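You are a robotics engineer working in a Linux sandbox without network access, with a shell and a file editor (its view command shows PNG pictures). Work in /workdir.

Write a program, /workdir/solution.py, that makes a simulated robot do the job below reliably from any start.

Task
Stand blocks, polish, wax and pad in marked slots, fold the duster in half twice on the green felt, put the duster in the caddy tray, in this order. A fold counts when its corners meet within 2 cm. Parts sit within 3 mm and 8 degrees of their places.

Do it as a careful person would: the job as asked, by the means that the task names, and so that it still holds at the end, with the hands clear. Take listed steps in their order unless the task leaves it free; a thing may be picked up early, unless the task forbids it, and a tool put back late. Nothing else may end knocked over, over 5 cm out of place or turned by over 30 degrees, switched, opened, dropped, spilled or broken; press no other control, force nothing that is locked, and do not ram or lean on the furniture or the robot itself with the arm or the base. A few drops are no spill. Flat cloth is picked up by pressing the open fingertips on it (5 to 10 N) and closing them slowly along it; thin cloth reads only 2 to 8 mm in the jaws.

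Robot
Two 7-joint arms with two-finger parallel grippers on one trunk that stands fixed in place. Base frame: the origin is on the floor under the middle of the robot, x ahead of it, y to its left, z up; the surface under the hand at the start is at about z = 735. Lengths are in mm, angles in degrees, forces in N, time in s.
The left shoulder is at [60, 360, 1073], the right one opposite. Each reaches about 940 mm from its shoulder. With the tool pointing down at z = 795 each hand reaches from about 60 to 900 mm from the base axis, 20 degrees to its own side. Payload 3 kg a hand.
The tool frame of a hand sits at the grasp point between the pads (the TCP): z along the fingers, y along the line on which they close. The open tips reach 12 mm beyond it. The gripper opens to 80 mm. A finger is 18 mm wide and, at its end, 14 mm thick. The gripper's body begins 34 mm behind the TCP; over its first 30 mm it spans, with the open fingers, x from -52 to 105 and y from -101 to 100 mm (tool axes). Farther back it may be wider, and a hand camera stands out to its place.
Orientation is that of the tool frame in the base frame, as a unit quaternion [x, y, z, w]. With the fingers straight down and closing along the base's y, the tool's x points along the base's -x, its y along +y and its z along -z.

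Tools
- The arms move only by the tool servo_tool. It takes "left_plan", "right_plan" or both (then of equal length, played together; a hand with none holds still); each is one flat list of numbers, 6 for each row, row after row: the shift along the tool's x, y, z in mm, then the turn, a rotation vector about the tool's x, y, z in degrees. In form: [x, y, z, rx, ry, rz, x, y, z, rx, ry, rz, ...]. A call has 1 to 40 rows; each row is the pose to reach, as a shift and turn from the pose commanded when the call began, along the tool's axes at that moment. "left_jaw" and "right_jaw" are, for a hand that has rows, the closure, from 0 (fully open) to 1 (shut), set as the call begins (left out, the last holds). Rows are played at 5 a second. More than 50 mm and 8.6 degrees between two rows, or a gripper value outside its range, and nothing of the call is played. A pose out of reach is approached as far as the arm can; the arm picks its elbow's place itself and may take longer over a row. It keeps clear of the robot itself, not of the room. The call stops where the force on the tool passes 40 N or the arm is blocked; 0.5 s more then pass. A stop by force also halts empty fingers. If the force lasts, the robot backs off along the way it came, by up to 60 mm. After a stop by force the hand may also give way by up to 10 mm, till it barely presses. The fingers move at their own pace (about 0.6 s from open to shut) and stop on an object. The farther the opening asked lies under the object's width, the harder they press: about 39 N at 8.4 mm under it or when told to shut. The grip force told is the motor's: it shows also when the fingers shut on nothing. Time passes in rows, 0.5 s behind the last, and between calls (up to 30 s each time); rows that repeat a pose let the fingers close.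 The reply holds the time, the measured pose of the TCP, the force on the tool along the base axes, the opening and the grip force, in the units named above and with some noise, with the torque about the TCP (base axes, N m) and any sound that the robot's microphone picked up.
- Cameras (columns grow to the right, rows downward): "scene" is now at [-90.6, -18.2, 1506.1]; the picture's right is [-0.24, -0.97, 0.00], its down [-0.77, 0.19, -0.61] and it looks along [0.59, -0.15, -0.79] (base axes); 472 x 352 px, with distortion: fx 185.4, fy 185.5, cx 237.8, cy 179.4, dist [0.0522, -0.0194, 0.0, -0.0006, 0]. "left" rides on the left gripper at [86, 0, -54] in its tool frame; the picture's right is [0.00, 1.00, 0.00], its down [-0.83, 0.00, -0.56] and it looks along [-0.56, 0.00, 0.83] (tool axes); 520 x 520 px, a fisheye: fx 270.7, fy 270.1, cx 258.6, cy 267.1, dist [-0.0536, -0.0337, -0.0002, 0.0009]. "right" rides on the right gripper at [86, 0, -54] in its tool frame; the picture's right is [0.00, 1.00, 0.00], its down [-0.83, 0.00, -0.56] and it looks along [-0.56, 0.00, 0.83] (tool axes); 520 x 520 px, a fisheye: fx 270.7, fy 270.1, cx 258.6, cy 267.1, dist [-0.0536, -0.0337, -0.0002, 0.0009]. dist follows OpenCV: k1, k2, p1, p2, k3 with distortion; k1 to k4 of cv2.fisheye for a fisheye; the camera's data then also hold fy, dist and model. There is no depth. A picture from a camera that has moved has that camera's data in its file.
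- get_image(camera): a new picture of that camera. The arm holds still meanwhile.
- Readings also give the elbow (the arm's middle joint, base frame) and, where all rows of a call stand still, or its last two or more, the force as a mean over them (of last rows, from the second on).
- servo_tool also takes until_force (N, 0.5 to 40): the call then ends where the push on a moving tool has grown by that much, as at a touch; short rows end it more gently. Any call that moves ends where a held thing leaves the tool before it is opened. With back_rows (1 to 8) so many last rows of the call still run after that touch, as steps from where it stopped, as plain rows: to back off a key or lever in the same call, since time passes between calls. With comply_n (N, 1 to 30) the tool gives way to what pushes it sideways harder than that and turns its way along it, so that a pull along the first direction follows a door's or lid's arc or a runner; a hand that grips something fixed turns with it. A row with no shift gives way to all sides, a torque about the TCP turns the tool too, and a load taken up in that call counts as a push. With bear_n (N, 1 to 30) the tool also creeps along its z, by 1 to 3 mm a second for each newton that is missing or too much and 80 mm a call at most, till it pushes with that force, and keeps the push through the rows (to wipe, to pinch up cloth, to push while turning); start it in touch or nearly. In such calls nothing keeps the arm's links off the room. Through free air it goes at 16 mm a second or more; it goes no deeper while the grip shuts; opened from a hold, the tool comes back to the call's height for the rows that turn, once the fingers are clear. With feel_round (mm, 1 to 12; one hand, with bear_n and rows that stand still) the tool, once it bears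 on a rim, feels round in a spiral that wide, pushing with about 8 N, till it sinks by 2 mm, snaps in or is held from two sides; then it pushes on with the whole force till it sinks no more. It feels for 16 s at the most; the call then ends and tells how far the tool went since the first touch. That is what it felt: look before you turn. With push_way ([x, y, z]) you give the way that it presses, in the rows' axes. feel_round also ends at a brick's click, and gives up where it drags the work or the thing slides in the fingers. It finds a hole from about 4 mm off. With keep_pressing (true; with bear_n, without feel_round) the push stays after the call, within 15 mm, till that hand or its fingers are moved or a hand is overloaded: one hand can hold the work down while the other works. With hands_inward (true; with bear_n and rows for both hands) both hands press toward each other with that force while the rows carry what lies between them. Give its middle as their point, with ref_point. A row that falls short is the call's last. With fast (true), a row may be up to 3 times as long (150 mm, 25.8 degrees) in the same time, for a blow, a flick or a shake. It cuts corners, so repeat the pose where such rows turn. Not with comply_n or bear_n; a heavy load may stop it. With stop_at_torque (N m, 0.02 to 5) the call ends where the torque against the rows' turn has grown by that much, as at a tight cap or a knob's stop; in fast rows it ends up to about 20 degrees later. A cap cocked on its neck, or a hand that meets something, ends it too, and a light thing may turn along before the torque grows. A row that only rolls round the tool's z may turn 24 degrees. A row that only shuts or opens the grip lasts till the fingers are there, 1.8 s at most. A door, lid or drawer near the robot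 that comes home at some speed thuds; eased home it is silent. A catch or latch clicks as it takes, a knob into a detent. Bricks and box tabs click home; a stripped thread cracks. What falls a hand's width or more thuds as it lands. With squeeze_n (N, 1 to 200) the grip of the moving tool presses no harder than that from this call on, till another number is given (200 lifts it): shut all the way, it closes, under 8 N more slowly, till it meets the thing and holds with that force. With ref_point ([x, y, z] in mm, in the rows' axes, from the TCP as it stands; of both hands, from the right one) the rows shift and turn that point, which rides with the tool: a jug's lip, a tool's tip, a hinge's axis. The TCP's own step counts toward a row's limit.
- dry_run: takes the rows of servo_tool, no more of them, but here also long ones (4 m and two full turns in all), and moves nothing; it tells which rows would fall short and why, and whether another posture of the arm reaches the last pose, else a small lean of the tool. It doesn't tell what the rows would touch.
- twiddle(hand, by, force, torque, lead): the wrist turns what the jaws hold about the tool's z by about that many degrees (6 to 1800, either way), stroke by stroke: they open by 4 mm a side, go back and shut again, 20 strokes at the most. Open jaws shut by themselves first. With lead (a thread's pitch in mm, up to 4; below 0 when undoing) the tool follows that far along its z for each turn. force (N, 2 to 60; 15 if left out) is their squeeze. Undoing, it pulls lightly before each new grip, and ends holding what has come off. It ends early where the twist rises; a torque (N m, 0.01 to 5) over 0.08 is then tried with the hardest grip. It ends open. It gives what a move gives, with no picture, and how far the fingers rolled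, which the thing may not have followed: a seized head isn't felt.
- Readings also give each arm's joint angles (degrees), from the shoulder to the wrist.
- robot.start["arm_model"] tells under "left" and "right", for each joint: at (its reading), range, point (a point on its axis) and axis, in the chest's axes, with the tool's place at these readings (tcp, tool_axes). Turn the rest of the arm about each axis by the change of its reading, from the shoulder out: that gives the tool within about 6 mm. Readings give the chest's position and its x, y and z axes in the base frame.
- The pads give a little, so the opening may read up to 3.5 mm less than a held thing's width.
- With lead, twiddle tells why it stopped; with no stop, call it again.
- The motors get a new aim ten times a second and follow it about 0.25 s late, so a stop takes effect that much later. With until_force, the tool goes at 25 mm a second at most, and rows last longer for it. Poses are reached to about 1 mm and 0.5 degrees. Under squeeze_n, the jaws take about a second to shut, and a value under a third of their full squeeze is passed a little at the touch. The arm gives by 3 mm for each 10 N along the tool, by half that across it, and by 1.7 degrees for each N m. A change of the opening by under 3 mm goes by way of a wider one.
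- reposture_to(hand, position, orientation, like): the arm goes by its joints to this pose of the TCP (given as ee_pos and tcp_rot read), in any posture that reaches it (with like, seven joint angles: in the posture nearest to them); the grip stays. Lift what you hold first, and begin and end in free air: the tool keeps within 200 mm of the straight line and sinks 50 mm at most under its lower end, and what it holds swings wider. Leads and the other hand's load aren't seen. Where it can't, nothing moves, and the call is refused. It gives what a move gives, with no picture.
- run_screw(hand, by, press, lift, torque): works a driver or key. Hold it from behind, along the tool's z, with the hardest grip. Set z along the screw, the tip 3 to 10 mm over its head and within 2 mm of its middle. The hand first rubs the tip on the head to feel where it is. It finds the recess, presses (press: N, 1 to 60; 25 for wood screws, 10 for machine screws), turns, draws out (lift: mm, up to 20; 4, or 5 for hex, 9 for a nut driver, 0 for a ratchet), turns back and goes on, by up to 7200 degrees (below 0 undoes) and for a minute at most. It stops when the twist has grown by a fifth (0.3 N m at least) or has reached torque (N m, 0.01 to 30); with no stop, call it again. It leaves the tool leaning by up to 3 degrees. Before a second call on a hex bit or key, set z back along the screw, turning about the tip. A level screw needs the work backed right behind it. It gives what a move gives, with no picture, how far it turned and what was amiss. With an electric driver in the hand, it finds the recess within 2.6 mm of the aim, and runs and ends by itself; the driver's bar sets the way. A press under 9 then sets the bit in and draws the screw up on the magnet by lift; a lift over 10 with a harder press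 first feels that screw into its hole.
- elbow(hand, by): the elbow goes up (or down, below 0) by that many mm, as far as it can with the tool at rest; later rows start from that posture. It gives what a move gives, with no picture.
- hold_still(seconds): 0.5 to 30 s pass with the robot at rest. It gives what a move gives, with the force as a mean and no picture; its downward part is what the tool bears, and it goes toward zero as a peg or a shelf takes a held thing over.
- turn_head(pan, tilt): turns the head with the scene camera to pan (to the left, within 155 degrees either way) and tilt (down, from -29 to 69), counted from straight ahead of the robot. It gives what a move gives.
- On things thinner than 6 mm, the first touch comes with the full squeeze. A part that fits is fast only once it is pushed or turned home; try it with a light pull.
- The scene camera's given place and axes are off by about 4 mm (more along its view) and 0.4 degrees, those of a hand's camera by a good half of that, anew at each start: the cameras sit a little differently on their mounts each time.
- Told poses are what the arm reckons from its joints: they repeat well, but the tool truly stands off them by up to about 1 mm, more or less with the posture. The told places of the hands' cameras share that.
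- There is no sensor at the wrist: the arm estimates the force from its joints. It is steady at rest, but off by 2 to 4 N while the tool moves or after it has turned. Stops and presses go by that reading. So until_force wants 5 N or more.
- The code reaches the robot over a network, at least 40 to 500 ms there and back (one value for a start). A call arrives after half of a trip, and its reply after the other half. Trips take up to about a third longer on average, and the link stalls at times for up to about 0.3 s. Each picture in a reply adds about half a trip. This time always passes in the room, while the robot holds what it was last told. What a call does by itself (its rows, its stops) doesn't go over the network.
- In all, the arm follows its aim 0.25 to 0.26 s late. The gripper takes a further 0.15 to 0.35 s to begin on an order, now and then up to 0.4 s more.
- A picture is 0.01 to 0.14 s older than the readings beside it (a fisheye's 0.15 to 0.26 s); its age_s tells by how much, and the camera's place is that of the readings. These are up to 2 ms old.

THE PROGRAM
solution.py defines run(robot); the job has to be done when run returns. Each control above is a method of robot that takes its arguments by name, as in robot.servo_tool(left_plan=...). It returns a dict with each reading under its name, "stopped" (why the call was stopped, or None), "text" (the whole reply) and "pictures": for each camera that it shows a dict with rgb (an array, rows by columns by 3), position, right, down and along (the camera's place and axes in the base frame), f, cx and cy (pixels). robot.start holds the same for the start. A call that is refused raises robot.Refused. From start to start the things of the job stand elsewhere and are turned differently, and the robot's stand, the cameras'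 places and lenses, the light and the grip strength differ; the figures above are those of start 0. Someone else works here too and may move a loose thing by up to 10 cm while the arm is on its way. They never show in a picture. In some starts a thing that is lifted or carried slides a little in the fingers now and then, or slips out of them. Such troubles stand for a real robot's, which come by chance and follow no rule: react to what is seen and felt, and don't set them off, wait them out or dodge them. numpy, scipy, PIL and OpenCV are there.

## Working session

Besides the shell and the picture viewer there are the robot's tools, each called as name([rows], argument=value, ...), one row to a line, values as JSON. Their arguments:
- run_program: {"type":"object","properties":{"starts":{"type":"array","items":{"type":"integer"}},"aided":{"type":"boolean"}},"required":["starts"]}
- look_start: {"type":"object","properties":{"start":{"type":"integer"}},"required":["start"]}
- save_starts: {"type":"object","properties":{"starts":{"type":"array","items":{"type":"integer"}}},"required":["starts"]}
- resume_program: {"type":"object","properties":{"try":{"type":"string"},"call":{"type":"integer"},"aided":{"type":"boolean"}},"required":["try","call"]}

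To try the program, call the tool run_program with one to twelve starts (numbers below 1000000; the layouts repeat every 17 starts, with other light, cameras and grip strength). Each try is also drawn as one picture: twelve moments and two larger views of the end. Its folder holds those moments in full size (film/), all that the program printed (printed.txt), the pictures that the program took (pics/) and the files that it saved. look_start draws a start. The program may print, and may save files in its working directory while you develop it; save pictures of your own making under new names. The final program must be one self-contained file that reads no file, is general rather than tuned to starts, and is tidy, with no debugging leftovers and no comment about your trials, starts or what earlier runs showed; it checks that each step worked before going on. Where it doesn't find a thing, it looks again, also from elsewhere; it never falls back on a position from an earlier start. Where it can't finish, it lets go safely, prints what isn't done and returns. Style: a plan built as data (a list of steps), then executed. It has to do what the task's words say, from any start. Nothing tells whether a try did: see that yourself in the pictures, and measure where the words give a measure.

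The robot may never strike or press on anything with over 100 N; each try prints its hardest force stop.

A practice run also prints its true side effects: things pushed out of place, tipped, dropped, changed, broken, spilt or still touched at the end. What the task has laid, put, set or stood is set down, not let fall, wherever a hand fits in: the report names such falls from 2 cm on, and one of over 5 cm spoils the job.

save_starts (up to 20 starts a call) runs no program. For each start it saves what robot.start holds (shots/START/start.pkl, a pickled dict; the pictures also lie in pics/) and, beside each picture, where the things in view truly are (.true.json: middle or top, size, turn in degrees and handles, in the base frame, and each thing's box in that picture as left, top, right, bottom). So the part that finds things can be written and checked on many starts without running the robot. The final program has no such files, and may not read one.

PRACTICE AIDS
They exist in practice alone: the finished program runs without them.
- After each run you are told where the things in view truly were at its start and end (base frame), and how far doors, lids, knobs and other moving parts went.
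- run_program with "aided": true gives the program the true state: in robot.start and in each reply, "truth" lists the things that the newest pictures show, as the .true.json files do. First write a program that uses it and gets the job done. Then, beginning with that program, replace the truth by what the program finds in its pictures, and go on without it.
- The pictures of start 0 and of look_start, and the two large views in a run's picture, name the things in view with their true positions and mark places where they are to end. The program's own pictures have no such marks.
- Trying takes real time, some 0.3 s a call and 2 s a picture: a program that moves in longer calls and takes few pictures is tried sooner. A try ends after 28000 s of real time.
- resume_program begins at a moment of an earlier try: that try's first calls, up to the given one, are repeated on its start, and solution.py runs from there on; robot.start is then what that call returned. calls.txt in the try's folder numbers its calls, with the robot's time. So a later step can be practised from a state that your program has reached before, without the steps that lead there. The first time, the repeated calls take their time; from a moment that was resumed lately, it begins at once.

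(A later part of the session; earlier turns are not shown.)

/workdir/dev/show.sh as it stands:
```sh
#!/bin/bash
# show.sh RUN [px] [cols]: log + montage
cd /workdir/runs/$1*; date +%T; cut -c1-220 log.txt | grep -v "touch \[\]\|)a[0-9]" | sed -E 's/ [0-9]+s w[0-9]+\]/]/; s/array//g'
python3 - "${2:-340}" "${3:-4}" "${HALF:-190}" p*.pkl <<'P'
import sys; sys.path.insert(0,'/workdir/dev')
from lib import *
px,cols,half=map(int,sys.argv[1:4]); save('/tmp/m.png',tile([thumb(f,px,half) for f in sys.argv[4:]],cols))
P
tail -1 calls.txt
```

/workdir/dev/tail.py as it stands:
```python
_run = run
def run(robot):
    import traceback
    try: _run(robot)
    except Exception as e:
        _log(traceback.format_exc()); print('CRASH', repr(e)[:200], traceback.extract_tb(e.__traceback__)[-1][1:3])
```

```bash
cd /workdir/dev && HALF=130 ./show.sh 073 280 4
```

```text
06:44:08
[2] look 0.27 open 0.25 top 753.0 [[518,107,744],[509,103,742],[522,107,738],[509,86,737]] 01:10 02:7 12:14 03:23 13:17 23:24
[2] [451.  -44.3] 0.21053613890164746
[4] reach True [([0.3, 1.2, 1.9])]
[5] down open 0.25 top 753.0 [[518,107,744],[509,103,742],[522,107,738],[509,86,737]] 01:10 02:7 12:14 03:23 13:17 23:24
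[5]      [(19.8, 0.0), (44.2, 0.0)] [984.1, 755.3]
[8] w14 open 0.26 top 754.0 [[518,105,744],[509,103,742],[522,107,738],[509,86,737]] 01:9 02:7 12:14 03:22 13:17 23:24
[8]      [(19.8, 0.1), (14.1, 0.0)] [984.1, 756.4]
[11] shut False ([(0.0, 25.2)], [([450., -30., 758.])])
[12] after shut open 0.26 top 754.0 [[518,105,744],[509,103,742],[522,107,738],[509,86,737]] 01:9 02:7 12:14 03:22 13:17 23:24
[12]      [(19.8, 0.1), (0.0, 25.2)] [984.1, 757.7]
279 536.9 s get_image
```

View /tmp/m.png

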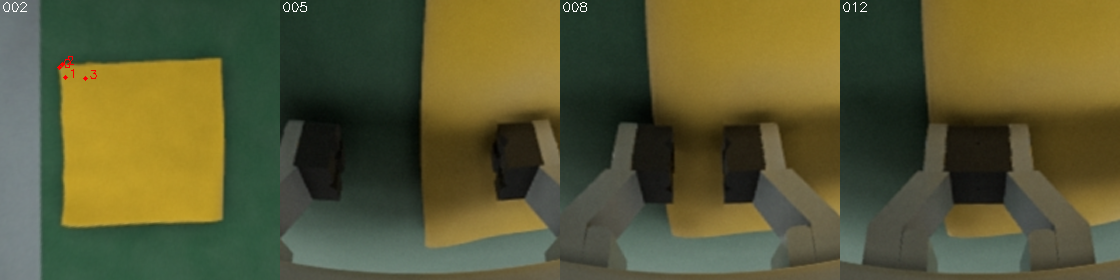

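```bash
cd /workdir; ls dev dev/src; wc -l dev/src/*; cat dev/mk.sh
```

```text
dev:
base0.py
cl.py
crop.py
data.py
dbg.py
e1.py
e2.py
e3.py
ed.py
f1.py
f2.py
jaws.py
lg.sh
lib.py
mk.sh
mock.py
mont.py
show.sh
sl.sh
sm.py
src
st.py
t1.py
t2.py
t3.py
t4.py
t5.py
t6.py
t7.py
t8.py
t9.py
tail.py
top.py
vis.py
x_c.py
x_drop.py
x_e.py
x_e1.py
x_e2_classic.py
x_e3_ridge.py
x_e4_roll.py
x_fold.py
x_parts.py
zoom.py

dev/src:
10_base.py
20_view.py
25_parts.py
30_caddy.py
40_arms.py
50_bench.py
55_stand.py
60_outline.py
62_cloth_hands.py
65_duster.py
90_plan.py
   114 dev/src/10_base.py
   233 dev/src/20_view.py
   222 dev/src/25_parts.py
   105 dev/src/30_caddy.py
   217 dev/src/40_arms.py
   242 dev/src/50_bench.py
   287 dev/src/55_stand.py
   161 dev/src/60_outline.py
   107 dev/src/62_cloth_hands.py
   252 dev/src/65_duster.py
    44 dev/src/90_plan.py
  1984 total
#!/bin/bash
# mk.sh [extra files]: builds ../solution.py from src/ plus development extras
cd /workdir/dev; python3 - "$@" <<'PY'
import glob, sys
s = '\n\n\n'.join(open(f).read().strip('\n') for f in sorted(glob.glob('src/*.py')) + sys.argv[1:] + (['tail.py'] if sys.argv[1:] else [])) + '\n'
compile(s, 'solution.py', 'exec'); open('../solution.py', 'w').write(s); print(s.count('\n'), 'lines')
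PY
date
```

```bash
cd /workdir; cat dev/src/10_base.py dev/src/40_arms.py dev/src/62_cloth_hands.py
```

```text
"""Tidies a finishing bench: stands the parts in the caddy, folds the duster and lays it in the tray.

Lengths are in mm, angles in degrees and forces in N; places are in the robot's base frame.
"""
import itertools
from collections.abc import Callable
from dataclasses import dataclass
from functools import cache, cached_property, partial

import cv2
import numpy as np
from scipy import ndimage
from scipy.optimize import linear_sum_assignment
from scipy.spatial.transform import Rotation

TABLE_Z = 735.0
FELT_Z = TABLE_Z + 2.0
FELT_SIDE = 370.0
UP = np.array([0.0, 0.0, 1.0])


class StepFailed(Exception):
    """A step of the plan could not be done."""


# ---------------------------------------------------------------- geometry

def turn(vector):
    return Rotation.from_rotvec(np.array(vector, float), degrees=True).as_matrix()


def turn_vector(matrix):
    return Rotation.from_matrix(matrix).as_rotvec(degrees=True)


def spin(angle):
    return turn(angle * UP)


def norm(v):
    return np.linalg.norm(v, axis=-1)


def unit(v):
    v = np.asarray(v, float)
    return v / (norm(v)[..., None] + 1e-9)


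def heading(v):
    return float(np.degrees(np.arctan2(v[1], v[0])))


def way(angle):
    return np.stack([np.cos(np.radians(angle)), np.sin(np.radians(angle))], -1)


def across(v):
    return np.stack([-v[..., 1], v[..., 0]], -1)


def wrap(angle, period=360.0):
    return (angle + period / 2) % period - period / 2


def at(xy, z):
    xy = np.asarray(xy, float)[..., :2]
    return np.concatenate([xy, np.broadcast_to(z, xy.shape[:-1])[..., None]], -1)


def grid(xs, ys):
    return np.stack(np.meshgrid(xs, ys, indexing="ij"), -1).astype(float)


def ramp(value, zero, one):
    return np.clip((value - zero) / (one - zero), 0.0, 1.0)


def box_distance(points, low, high):
    return norm(np.maximum(0.0, np.maximum(np.subtract(low, points), np.subtract(points, high))))


@dataclass
class Pose:
    """A place and the axes (columns) of a frame."""
    place: np.ndarray
    axes: np.ndarray

    def __call__(self, points):
        return np.asarray(points, float) @ self.axes.T + self.place

    def __matmul__(self, other):
        return Pose(self(other.place), self.axes @ other.axes)

    @property
    def inverse(self):
        return Pose(-self.axes.T @ self.place, self.axes.T)

    @property
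    def tilt(self):
        return float(np.degrees(np.arccos(np.clip(self.axes[2, 2], -1.0, 1.0))))

    def shifted(self, by):
        return Pose(self.place + by, self.axes)

    def at_height(self, z):
        return Pose(at(self.place, z), self.axes)

    def nudged(self, change, frame=np.eye(3)):
        """Shifted by change[:3] and turned on the spot by change[3:], both along the axes of frame."""
        return Pose(self.place + frame @ change[:3], turn(frame @ change[3:]) @ self.axes)

    def towards(self, other, share):
        twist = turn_vector(self.axes.T @ other.axes)
        return Pose(self.place + (other.place - self.place) * share, self.axes @ turn(twist * share))
# ---------------------------------------------------------------- the arms

HANDS = ("left", "right")
SIDE = {"left": 1.0, "right": -1.0}
OTHER = {"left": "right", "right": "left"}
SHOULDER = {hand: np.array([60.0, 360.0 * SIDE[hand], 1073.0]) for hand in HANDS}
CAMERA = np.array([86.0, 0.0, -54.0])
FINGERS_DOWN = np.diag([-1.0, 1.0, -1.0])
TIP = 12.5
FULLY_OPEN = 80.0
TRAVEL_Z = TABLE_Z + 135.0


def tool_pose(place, yaw=0.0, pitch=0.0):
    """Fingers down, the camera looking towards yaw; pitch leans the hand that way, which lifts the camera."""
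    return Pose(np.array(place, float), spin(yaw) @ FINGERS_DOWN @ turn((0.0, pitch, 0.0)))


def camera_pose(eye, yaw=0.0, pitch=0.0):
    """The tool's pose that brings its camera to eye."""
    return tool_pose(eye, yaw, pitch) @ Pose(-CAMERA, np.eye(3))


def easy_yaw(hand, place):
    """The yaw in the middle of the wrist's range."""
    return heading(place - SHOULDER[hand]) - 45.0 * SIDE[hand]


def yaw_of(hand, pose):
    """The tool's yaw, counted the way round that the wrist can go."""
    easy = easy_yaw(hand, pose.place)
    return easy + wrap(heading(pose.axes[:, 1]) - 90.0 - easy)


def stretch(hand, pose):
    """How far the wrist is from the shoulder."""
    flange = pose((0.0, 0.0, -207.0)) - SHOULDER[hand]
    return norm(flange - 88.0 * unit(flange - (flange @ pose.axes[:, 2]) * pose.axes[:, 2]))


def in_reach(hand, pose):
    return 210 < stretch(hand, pose) < 692 and abs(yaw_of(hand, pose) - easy_yaw(hand, pose.place)) < 152


def hand_boxes(opening):
    """The hand's shape in the tool's frame: the lowest and the highest corner of each of its boxes."""
    half = opening / 2
    return [((-9.5, -half - 14, -34), (9.5, half + 14, TIP)), ((-11, -half - 20, -34), (11, half + 20, -5)),
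            ((-12, -half - 27, -34), (12, half + 27, -12)), ((-23, -102, -110), (23, 102, -34)),
            ((-50, -20, -110), (0, 20, -42)), ((0, -20, -90), (92, 20, -46)), ((0, -20, -90), (105, 20, -58)),
            ((-50, -95, -250), (50, 95, -105))]


@cache
def hand_points(opening):
    return np.vstack([list(itertools.product(*(np.linspace(a, b, int((b - a) / gap) + 2)
                                               for a, b, gap in zip(low, high, (16, 16, 80)))))
                      for low, high in hand_boxes(opening)])


def hand_clearance(pose, opening, points):
    """The least distance between the points and a hand at the pose."""
    local = pose.inverse(points)
    return min(box_distance(local, *box).min(initial=100.0) for box in hand_boxes(opening))


def line(start, end, step=40.0, twist=8.0):
    """Poses from just after start to end, at most step and twist apart."""
    count = max(norm(end.place - start.place) / step, norm(turn_vector(start.axes.T @ end.axes)) / twist, 1)
    return [start.towards(end, share) for share in np.linspace(0, 1, int(np.ceil(count)) + 1)[1:]]


def swing(hand, start, end, step=40.0):
    """Like line, but turning the way round that the wrist can go."""
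    first, last = yaw_of(hand, start), yaw_of(hand, end)
    unturned = Pose(end.place, spin(first - last) @ end.axes)
    lean = norm(turn_vector(start.axes.T @ unturned.axes))
    count = int(np.ceil(max(norm(end.place - start.place) / step, (abs(last - first) + lean) / 8.2, 1)))
    return [start.towards(unturned, share).nudged(np.r_[np.zeros(5), (last - first) * share])
            for share in np.linspace(0, 1, count + 1)[1:]]


class Arms:
    """Moves the hands by poses in the base frame and keeps the latest readings."""
    ROWS = 40

    def __init__(self, robot):
        self.robot = robot
        self.readings = dict(robot.start)
        self.mount_error = {hand: np.zeros(6) for hand in HANDS}

    def pose(self, hand):
        return Pose(np.array(self.readings[f"{hand}_ee_pos"], float),
                    Rotation.from_quat(self.readings[f"{hand}_tcp_rot"]).as_matrix())

    def opening(self, hand):
        return float(self.readings[f"{hand}_width"])

    def view(self, camera, reply):
        picture = reply["pictures"][camera]
        if camera not in HANDS:
            return View(picture)
        return View(picture, self.pose(camera), self.opening(camera), self.mount_error[camera])

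    def look(self, camera):
        return self.view(camera, self.robot.get_image(camera=camera))

    def servo(self, **order):
        """One call of the servo. Gives why it stopped early, or None."""
        reply = self.robot.servo_tool(**order)
        self.readings.update(reply)
        return reply["stopped"]

    def follow(self, paths, opening=None, **options):
        """Plays a list of poses for each given hand, all in the same time. Gives why it stopped early, or None."""
        count = max(map(len, paths.values()))
        paths = {hand: self.spread([self.pose(hand), *path], count) for hand, path in paths.items()}
        for first in range(0, count, self.ROWS):
            order = dict(options)
            for hand, path in paths.items():
                order[f"{hand}_plan"] = self.rows(*path[first:first + 1 + self.ROWS])
                if opening is not None:
                    order[f"{hand}_jaw"] = float(np.clip(1 - opening / FULLY_OPEN, 0.0, 1.0))
            stopped = self.servo(**order)
            if stopped:
                return stopped
        return None

    @staticmethod
    def rows(start, *path):
        return [float(n) for row in map(start.inverse.__matmul__, path) for n in (*row.place, *turn_vector(row.axes))]

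    def can_reach(self, hand, goal):
        path = self.spread([self.pose(hand), *swing(hand, self.pose(hand), goal)], 12)
        return "every row is in reach" in self.robot.dry_run(**{f"{hand}_plan": self.rows(*path)})["text"]

    @staticmethod
    def spread(path, count):
        """The same path in count steps."""
        marks = np.linspace(0, len(path) - 1, count + 1)[:-1]
        return [path[int(mark)].towards(path[int(mark) + 1], mark % 1) for mark in marks] + path[-1:]

    def move(self, goals, step=40.0, opening=None, **options):
        """Moves each given hand straight to its goal and lets it come to rest."""
        paths = {hand: swing(hand, self.pose(hand), goal, step) for hand, goal in goals.items()}
        count = max(map(len, paths.values()))
        return self.follow({hand: self.spread([self.pose(hand), *path], count)[1:] + path[-1:]
                            for hand, path in paths.items()}, opening, **options)

    def travel(self, goals, opening=None):
        """Takes empty hands to their goals, first rising clear of everything on the table."""
        low = {hand: self.pose(hand).at_height(TRAVEL_Z) for hand in goals if self.pose(hand).place[2] < TRAVEL_Z - 5}
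        if low:
            self.move(low)
        for _ in range(2):
            self.move(goals, 45.0, opening)
            short = [hand for hand, goal in goals.items() if not self.is_at(hand, goal)]
            if not short:
                return True
            for hand in short:
                self.unwind(hand)
        return False

    def is_at(self, hand, goal):
        off = goal.inverse @ self.pose(hand)
        return norm(off.place) < 8.0 and norm(turn_vector(off.axes)) < 3.0

    def touch(self, hand, goal, force=7.0, step=5.0):
        """Moves slowly towards the goal; tells whether the hand met something on the way."""
        return bool(self.follow({hand: line(self.pose(hand), goal, step)}, until_force=force))

    def grip(self, hands, opening, rows=1, **options):
        return self.follow({hand: [self.pose(hand)] * rows for hand in hands}, opening, **options)

    def let_go(self, hand):
        """Sets down whatever the jaws hold, opens them and lifts the hand clear."""
        if self.opening(hand) > 0.8 and self.readings[f"{hand}_grip_force"] > 2.0:
            self.touch(hand, self.pose(hand).at_height(TABLE_Z + TIP), 6.0)
            self.grip([hand], self.opening(hand) + 22.0)
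        self.move({hand: self.pose(hand).at_height(max(self.pose(hand).place[2], TRAVEL_Z))}, 20.0)

    def trim(self, hand, goal):
        """Brings the hand to the goal as nearly as its joints allow."""
        for _ in range(5):
            self.move({hand: goal}, 10.0)
            off = self.pose(hand).place - goal.place
            if norm(off[:2]) < 0.3 and abs(off[2]) < 1.0:
                return

    def unwind(self, hand, goal=None):
        """Brings an empty arm back into its plain posture, elbow up, high over the table."""
        if self.pose(hand).place[2] < TABLE_Z + 240:
            self.move({hand: self.pose(hand).at_height(TABLE_Z + 270)})
        goal = goal or tool_pose(at(SHOULDER[hand] + (400, 0, 0), TABLE_Z + 290))
        try:
            self.readings.update(self.robot.reposture_to(
                hand=hand, position=goal.place.tolist(), like=[0, -15, 0, 140, 0, 55, 0],
                orientation=Rotation.from_matrix(goal.axes).as_quat().tolist()))
        except self.robot.Refused as refusal:
            print(f"The {hand} arm keeps its posture: {refusal}")

    def ease(self, hand, goal=None):
        """Unwinds an empty arm if its upper arm has rolled far."""
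        if abs(self.readings[f"{hand}_joint angles"][2]) > 48.0:
            self.unwind(hand, goal)

    def park(self, *hands):
        """Takes hands to their own sides, out of each other's way and clear of the work."""
        goals = {hand: tool_pose((420.0, 540.0 * SIDE[hand], TABLE_Z + 270)) for hand in hands}
        away = {hand: goal for hand, goal in goals.items() if not self.is_at(hand, goal)}
        if away:
            self.travel(away)

    def make_room_for(self, hand):
        if self.pose(OTHER[hand]).place[1] * SIDE[hand] > (-250.0 if hand == "left" else -500.0):
            self.park(OTHER[hand])
        self.ease(hand)
# ---------------------------------------------------------------- holding cloth

def hand_pair(middle, z, gap, axis=-90.0, pitch=0.0):
    """Both tools back to back on a line that runs from the left one towards axis, their jaws closing across it."""
    return {hand: tool_pose(at(middle[:2] - SIDE[hand] * gap / 2 * way(axis), z), axis + 90 - 90 * SIDE[hand], pitch)
            for hand in HANDS}


class ClothHands:
    """Takes hold of cloth, moves it and lets it go. Tools are given as a pose for each hand that takes part."""
    OPENING = 44.0

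    def __init__(self, arms, bench):
        self.arms, self.bench = arms, bench

    def holds(self, hand, thickest=16.0):
        return 1.1 < self.arms.opening(hand) < thickest

    def holders(self):
        return [hand for hand in HANDS if self.holds(hand)]

    def span(self):
        """The middle between the hands, how far they are apart and the heading from the left to the right one."""
        left, right = (self.arms.pose(hand).place for hand in HANDS)
        return (left + right) / 2, norm((right - left)[:2]), heading(right - left)

    def hovering(self, tool, gap):
        """The tool's pose with the fingertips that far over the ground."""
        tips = tool(at(grid((-9, 9), (-36, 0, 36)), TIP))
        return tool.shifted((gap + (self.bench.ground(tips) - tips)[..., 2].max()) * UP)

    def has_room(self, hand, tool):
        tool, parts = self.hovering(tool, 4.0), np.vstack([*self.bench.clouds().values()])
        return self.bench.fits(hand, tool, self.OPENING) and hand_clearance(tool, self.OPENING, parts) > 12.0

    def reach(self, tools, gap):
        """Brings open hands over their places, each from its own side, and down to gap. Tells if they got there."""
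        arms = self.arms
        apart = np.subtract(*(tools.get(hand, arms.pose(hand)).place[:2] for hand in HANDS))
        aside = at(unit(apart), 0.0) * max(270.0 - norm(apart), 0.0) / len(tools)
        above = {hand: tool.at_height(TRAVEL_Z) for hand, tool in tools.items()}
        if not arms.travel({hand: tool.shifted(SIDE[hand] * aside) for hand, tool in above.items()}, self.OPENING):
            return False
        arms.follow({hand: line(arms.pose(hand), above[hand]) + line(above[hand], self.hovering(tool, gap + 24), 25.0)
                     + [self.hovering(tool, gap + extra) for extra in (12, 4, 0, 0)]
                     for hand, tool in tools.items()}, squeeze_n=200)
        return all(arms.is_at(hand, self.hovering(tool, gap)) for hand, tool in tools.items())

    def shut(self, hands):
        self.arms.grip(hands, 5.0)
        self.arms.grip(hands, 0.0, 4)
        return all(map(self.holds, hands))

    def pinch(self, tools):
        """Presses the open fingertips on flat cloth and closes them bit by bit. Tells whether all hands hold it."""
        arms = self.arms
        if not self.reach(tools, 5.0):
            return False
        misread = max(-np.dot(arms.readings[f"{hand}_contact_force"], tool.axes[:, 2]) for hand, tool in tools.items())
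        trying = tools
        for press, widths in ((6.0, (36, 29, 22)), (8.0, (36, 29, 22, 15)), (9.0, (36, 29, 22, 15, 8))):
            if trying is not tools:
                arms.move(trying)
                arms.grip(trying, self.OPENING)
            press += float(np.clip(misread, 0.0, 4.0))
            arms.grip(trying, None, 5, bear_n=press)
            for width in widths:
                arms.grip(trying, width, bear_n=press)
            arms.move({hand: arms.pose(hand).shifted(5.0 * UP) for hand in trying})
            self.shut(trying)
            trying = {hand: self.hovering(tools[hand], 8.0) for hand in trying if not self.holds(hand, 5.0)}
            if not trying:
                break
        return all(map(self.holds, tools))

    def clamp(self, hand, tool, gap):
        """Shuts the jaws on a ridge of the cloth without pressing on it. Tells whether they hold it."""
        return self.reach({hand: tool}, gap) and self.shut([hand])

    def carry(self, tools, step=15.0):
        """Moves hands that hold the cloth. Tells whether they all got there with it."""
        for _ in range(4):
            stopped = self.arms.move(tools, step)
            if not stopped or not all(map(self.holds, tools)):
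                break
        return not stopped and all(map(self.holds, tools))

    def tauten(self):
        """Draws the hands apart till the cloth pulls on them, and eases off. Gives how far apart they are then."""
        middle, _, axis = self.span()
        self.arms.move(hand_pair(middle, middle[2], 1.22 * DUSTER_SIDE, axis), 2.5, until_force=5.0)
        gap = self.span()[1] - 5.0
        self.arms.move(hand_pair(middle, middle[2], gap, axis))
        return gap

    def lay(self, tools_at, drop):
        """Lays cloth that hangs down by drop, drawing it along. tools_at(distance, z) gives the poses that far on."""
        return all(self.carry(tools_at(distance, FELT_Z + height), step)
                   for distance, height, step in ((0, drop + 12, 15), (70, drop - 37, 10), (drop + 35, 19, 12)))

    def release(self, hands, onward=(0.0, 0.0)):
        """Opens the jaws and lifts them out with a stroke onward, which tips over what they held."""
        arms = self.arms
        arms.grip(hands, max(20.0, *map(arms.opening, hands)), 3)
        aside = {hand: arms.pose(hand).shifted(at(onward, 19.0)) for hand in hands}
        arms.follow({hand: line(arms.pose(hand), tool, 8.0) + line(tool, tool.at_height(max(tool.place[2], TRAVEL_Z)), 25.0)
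                     for hand, tool in aside.items()})
```

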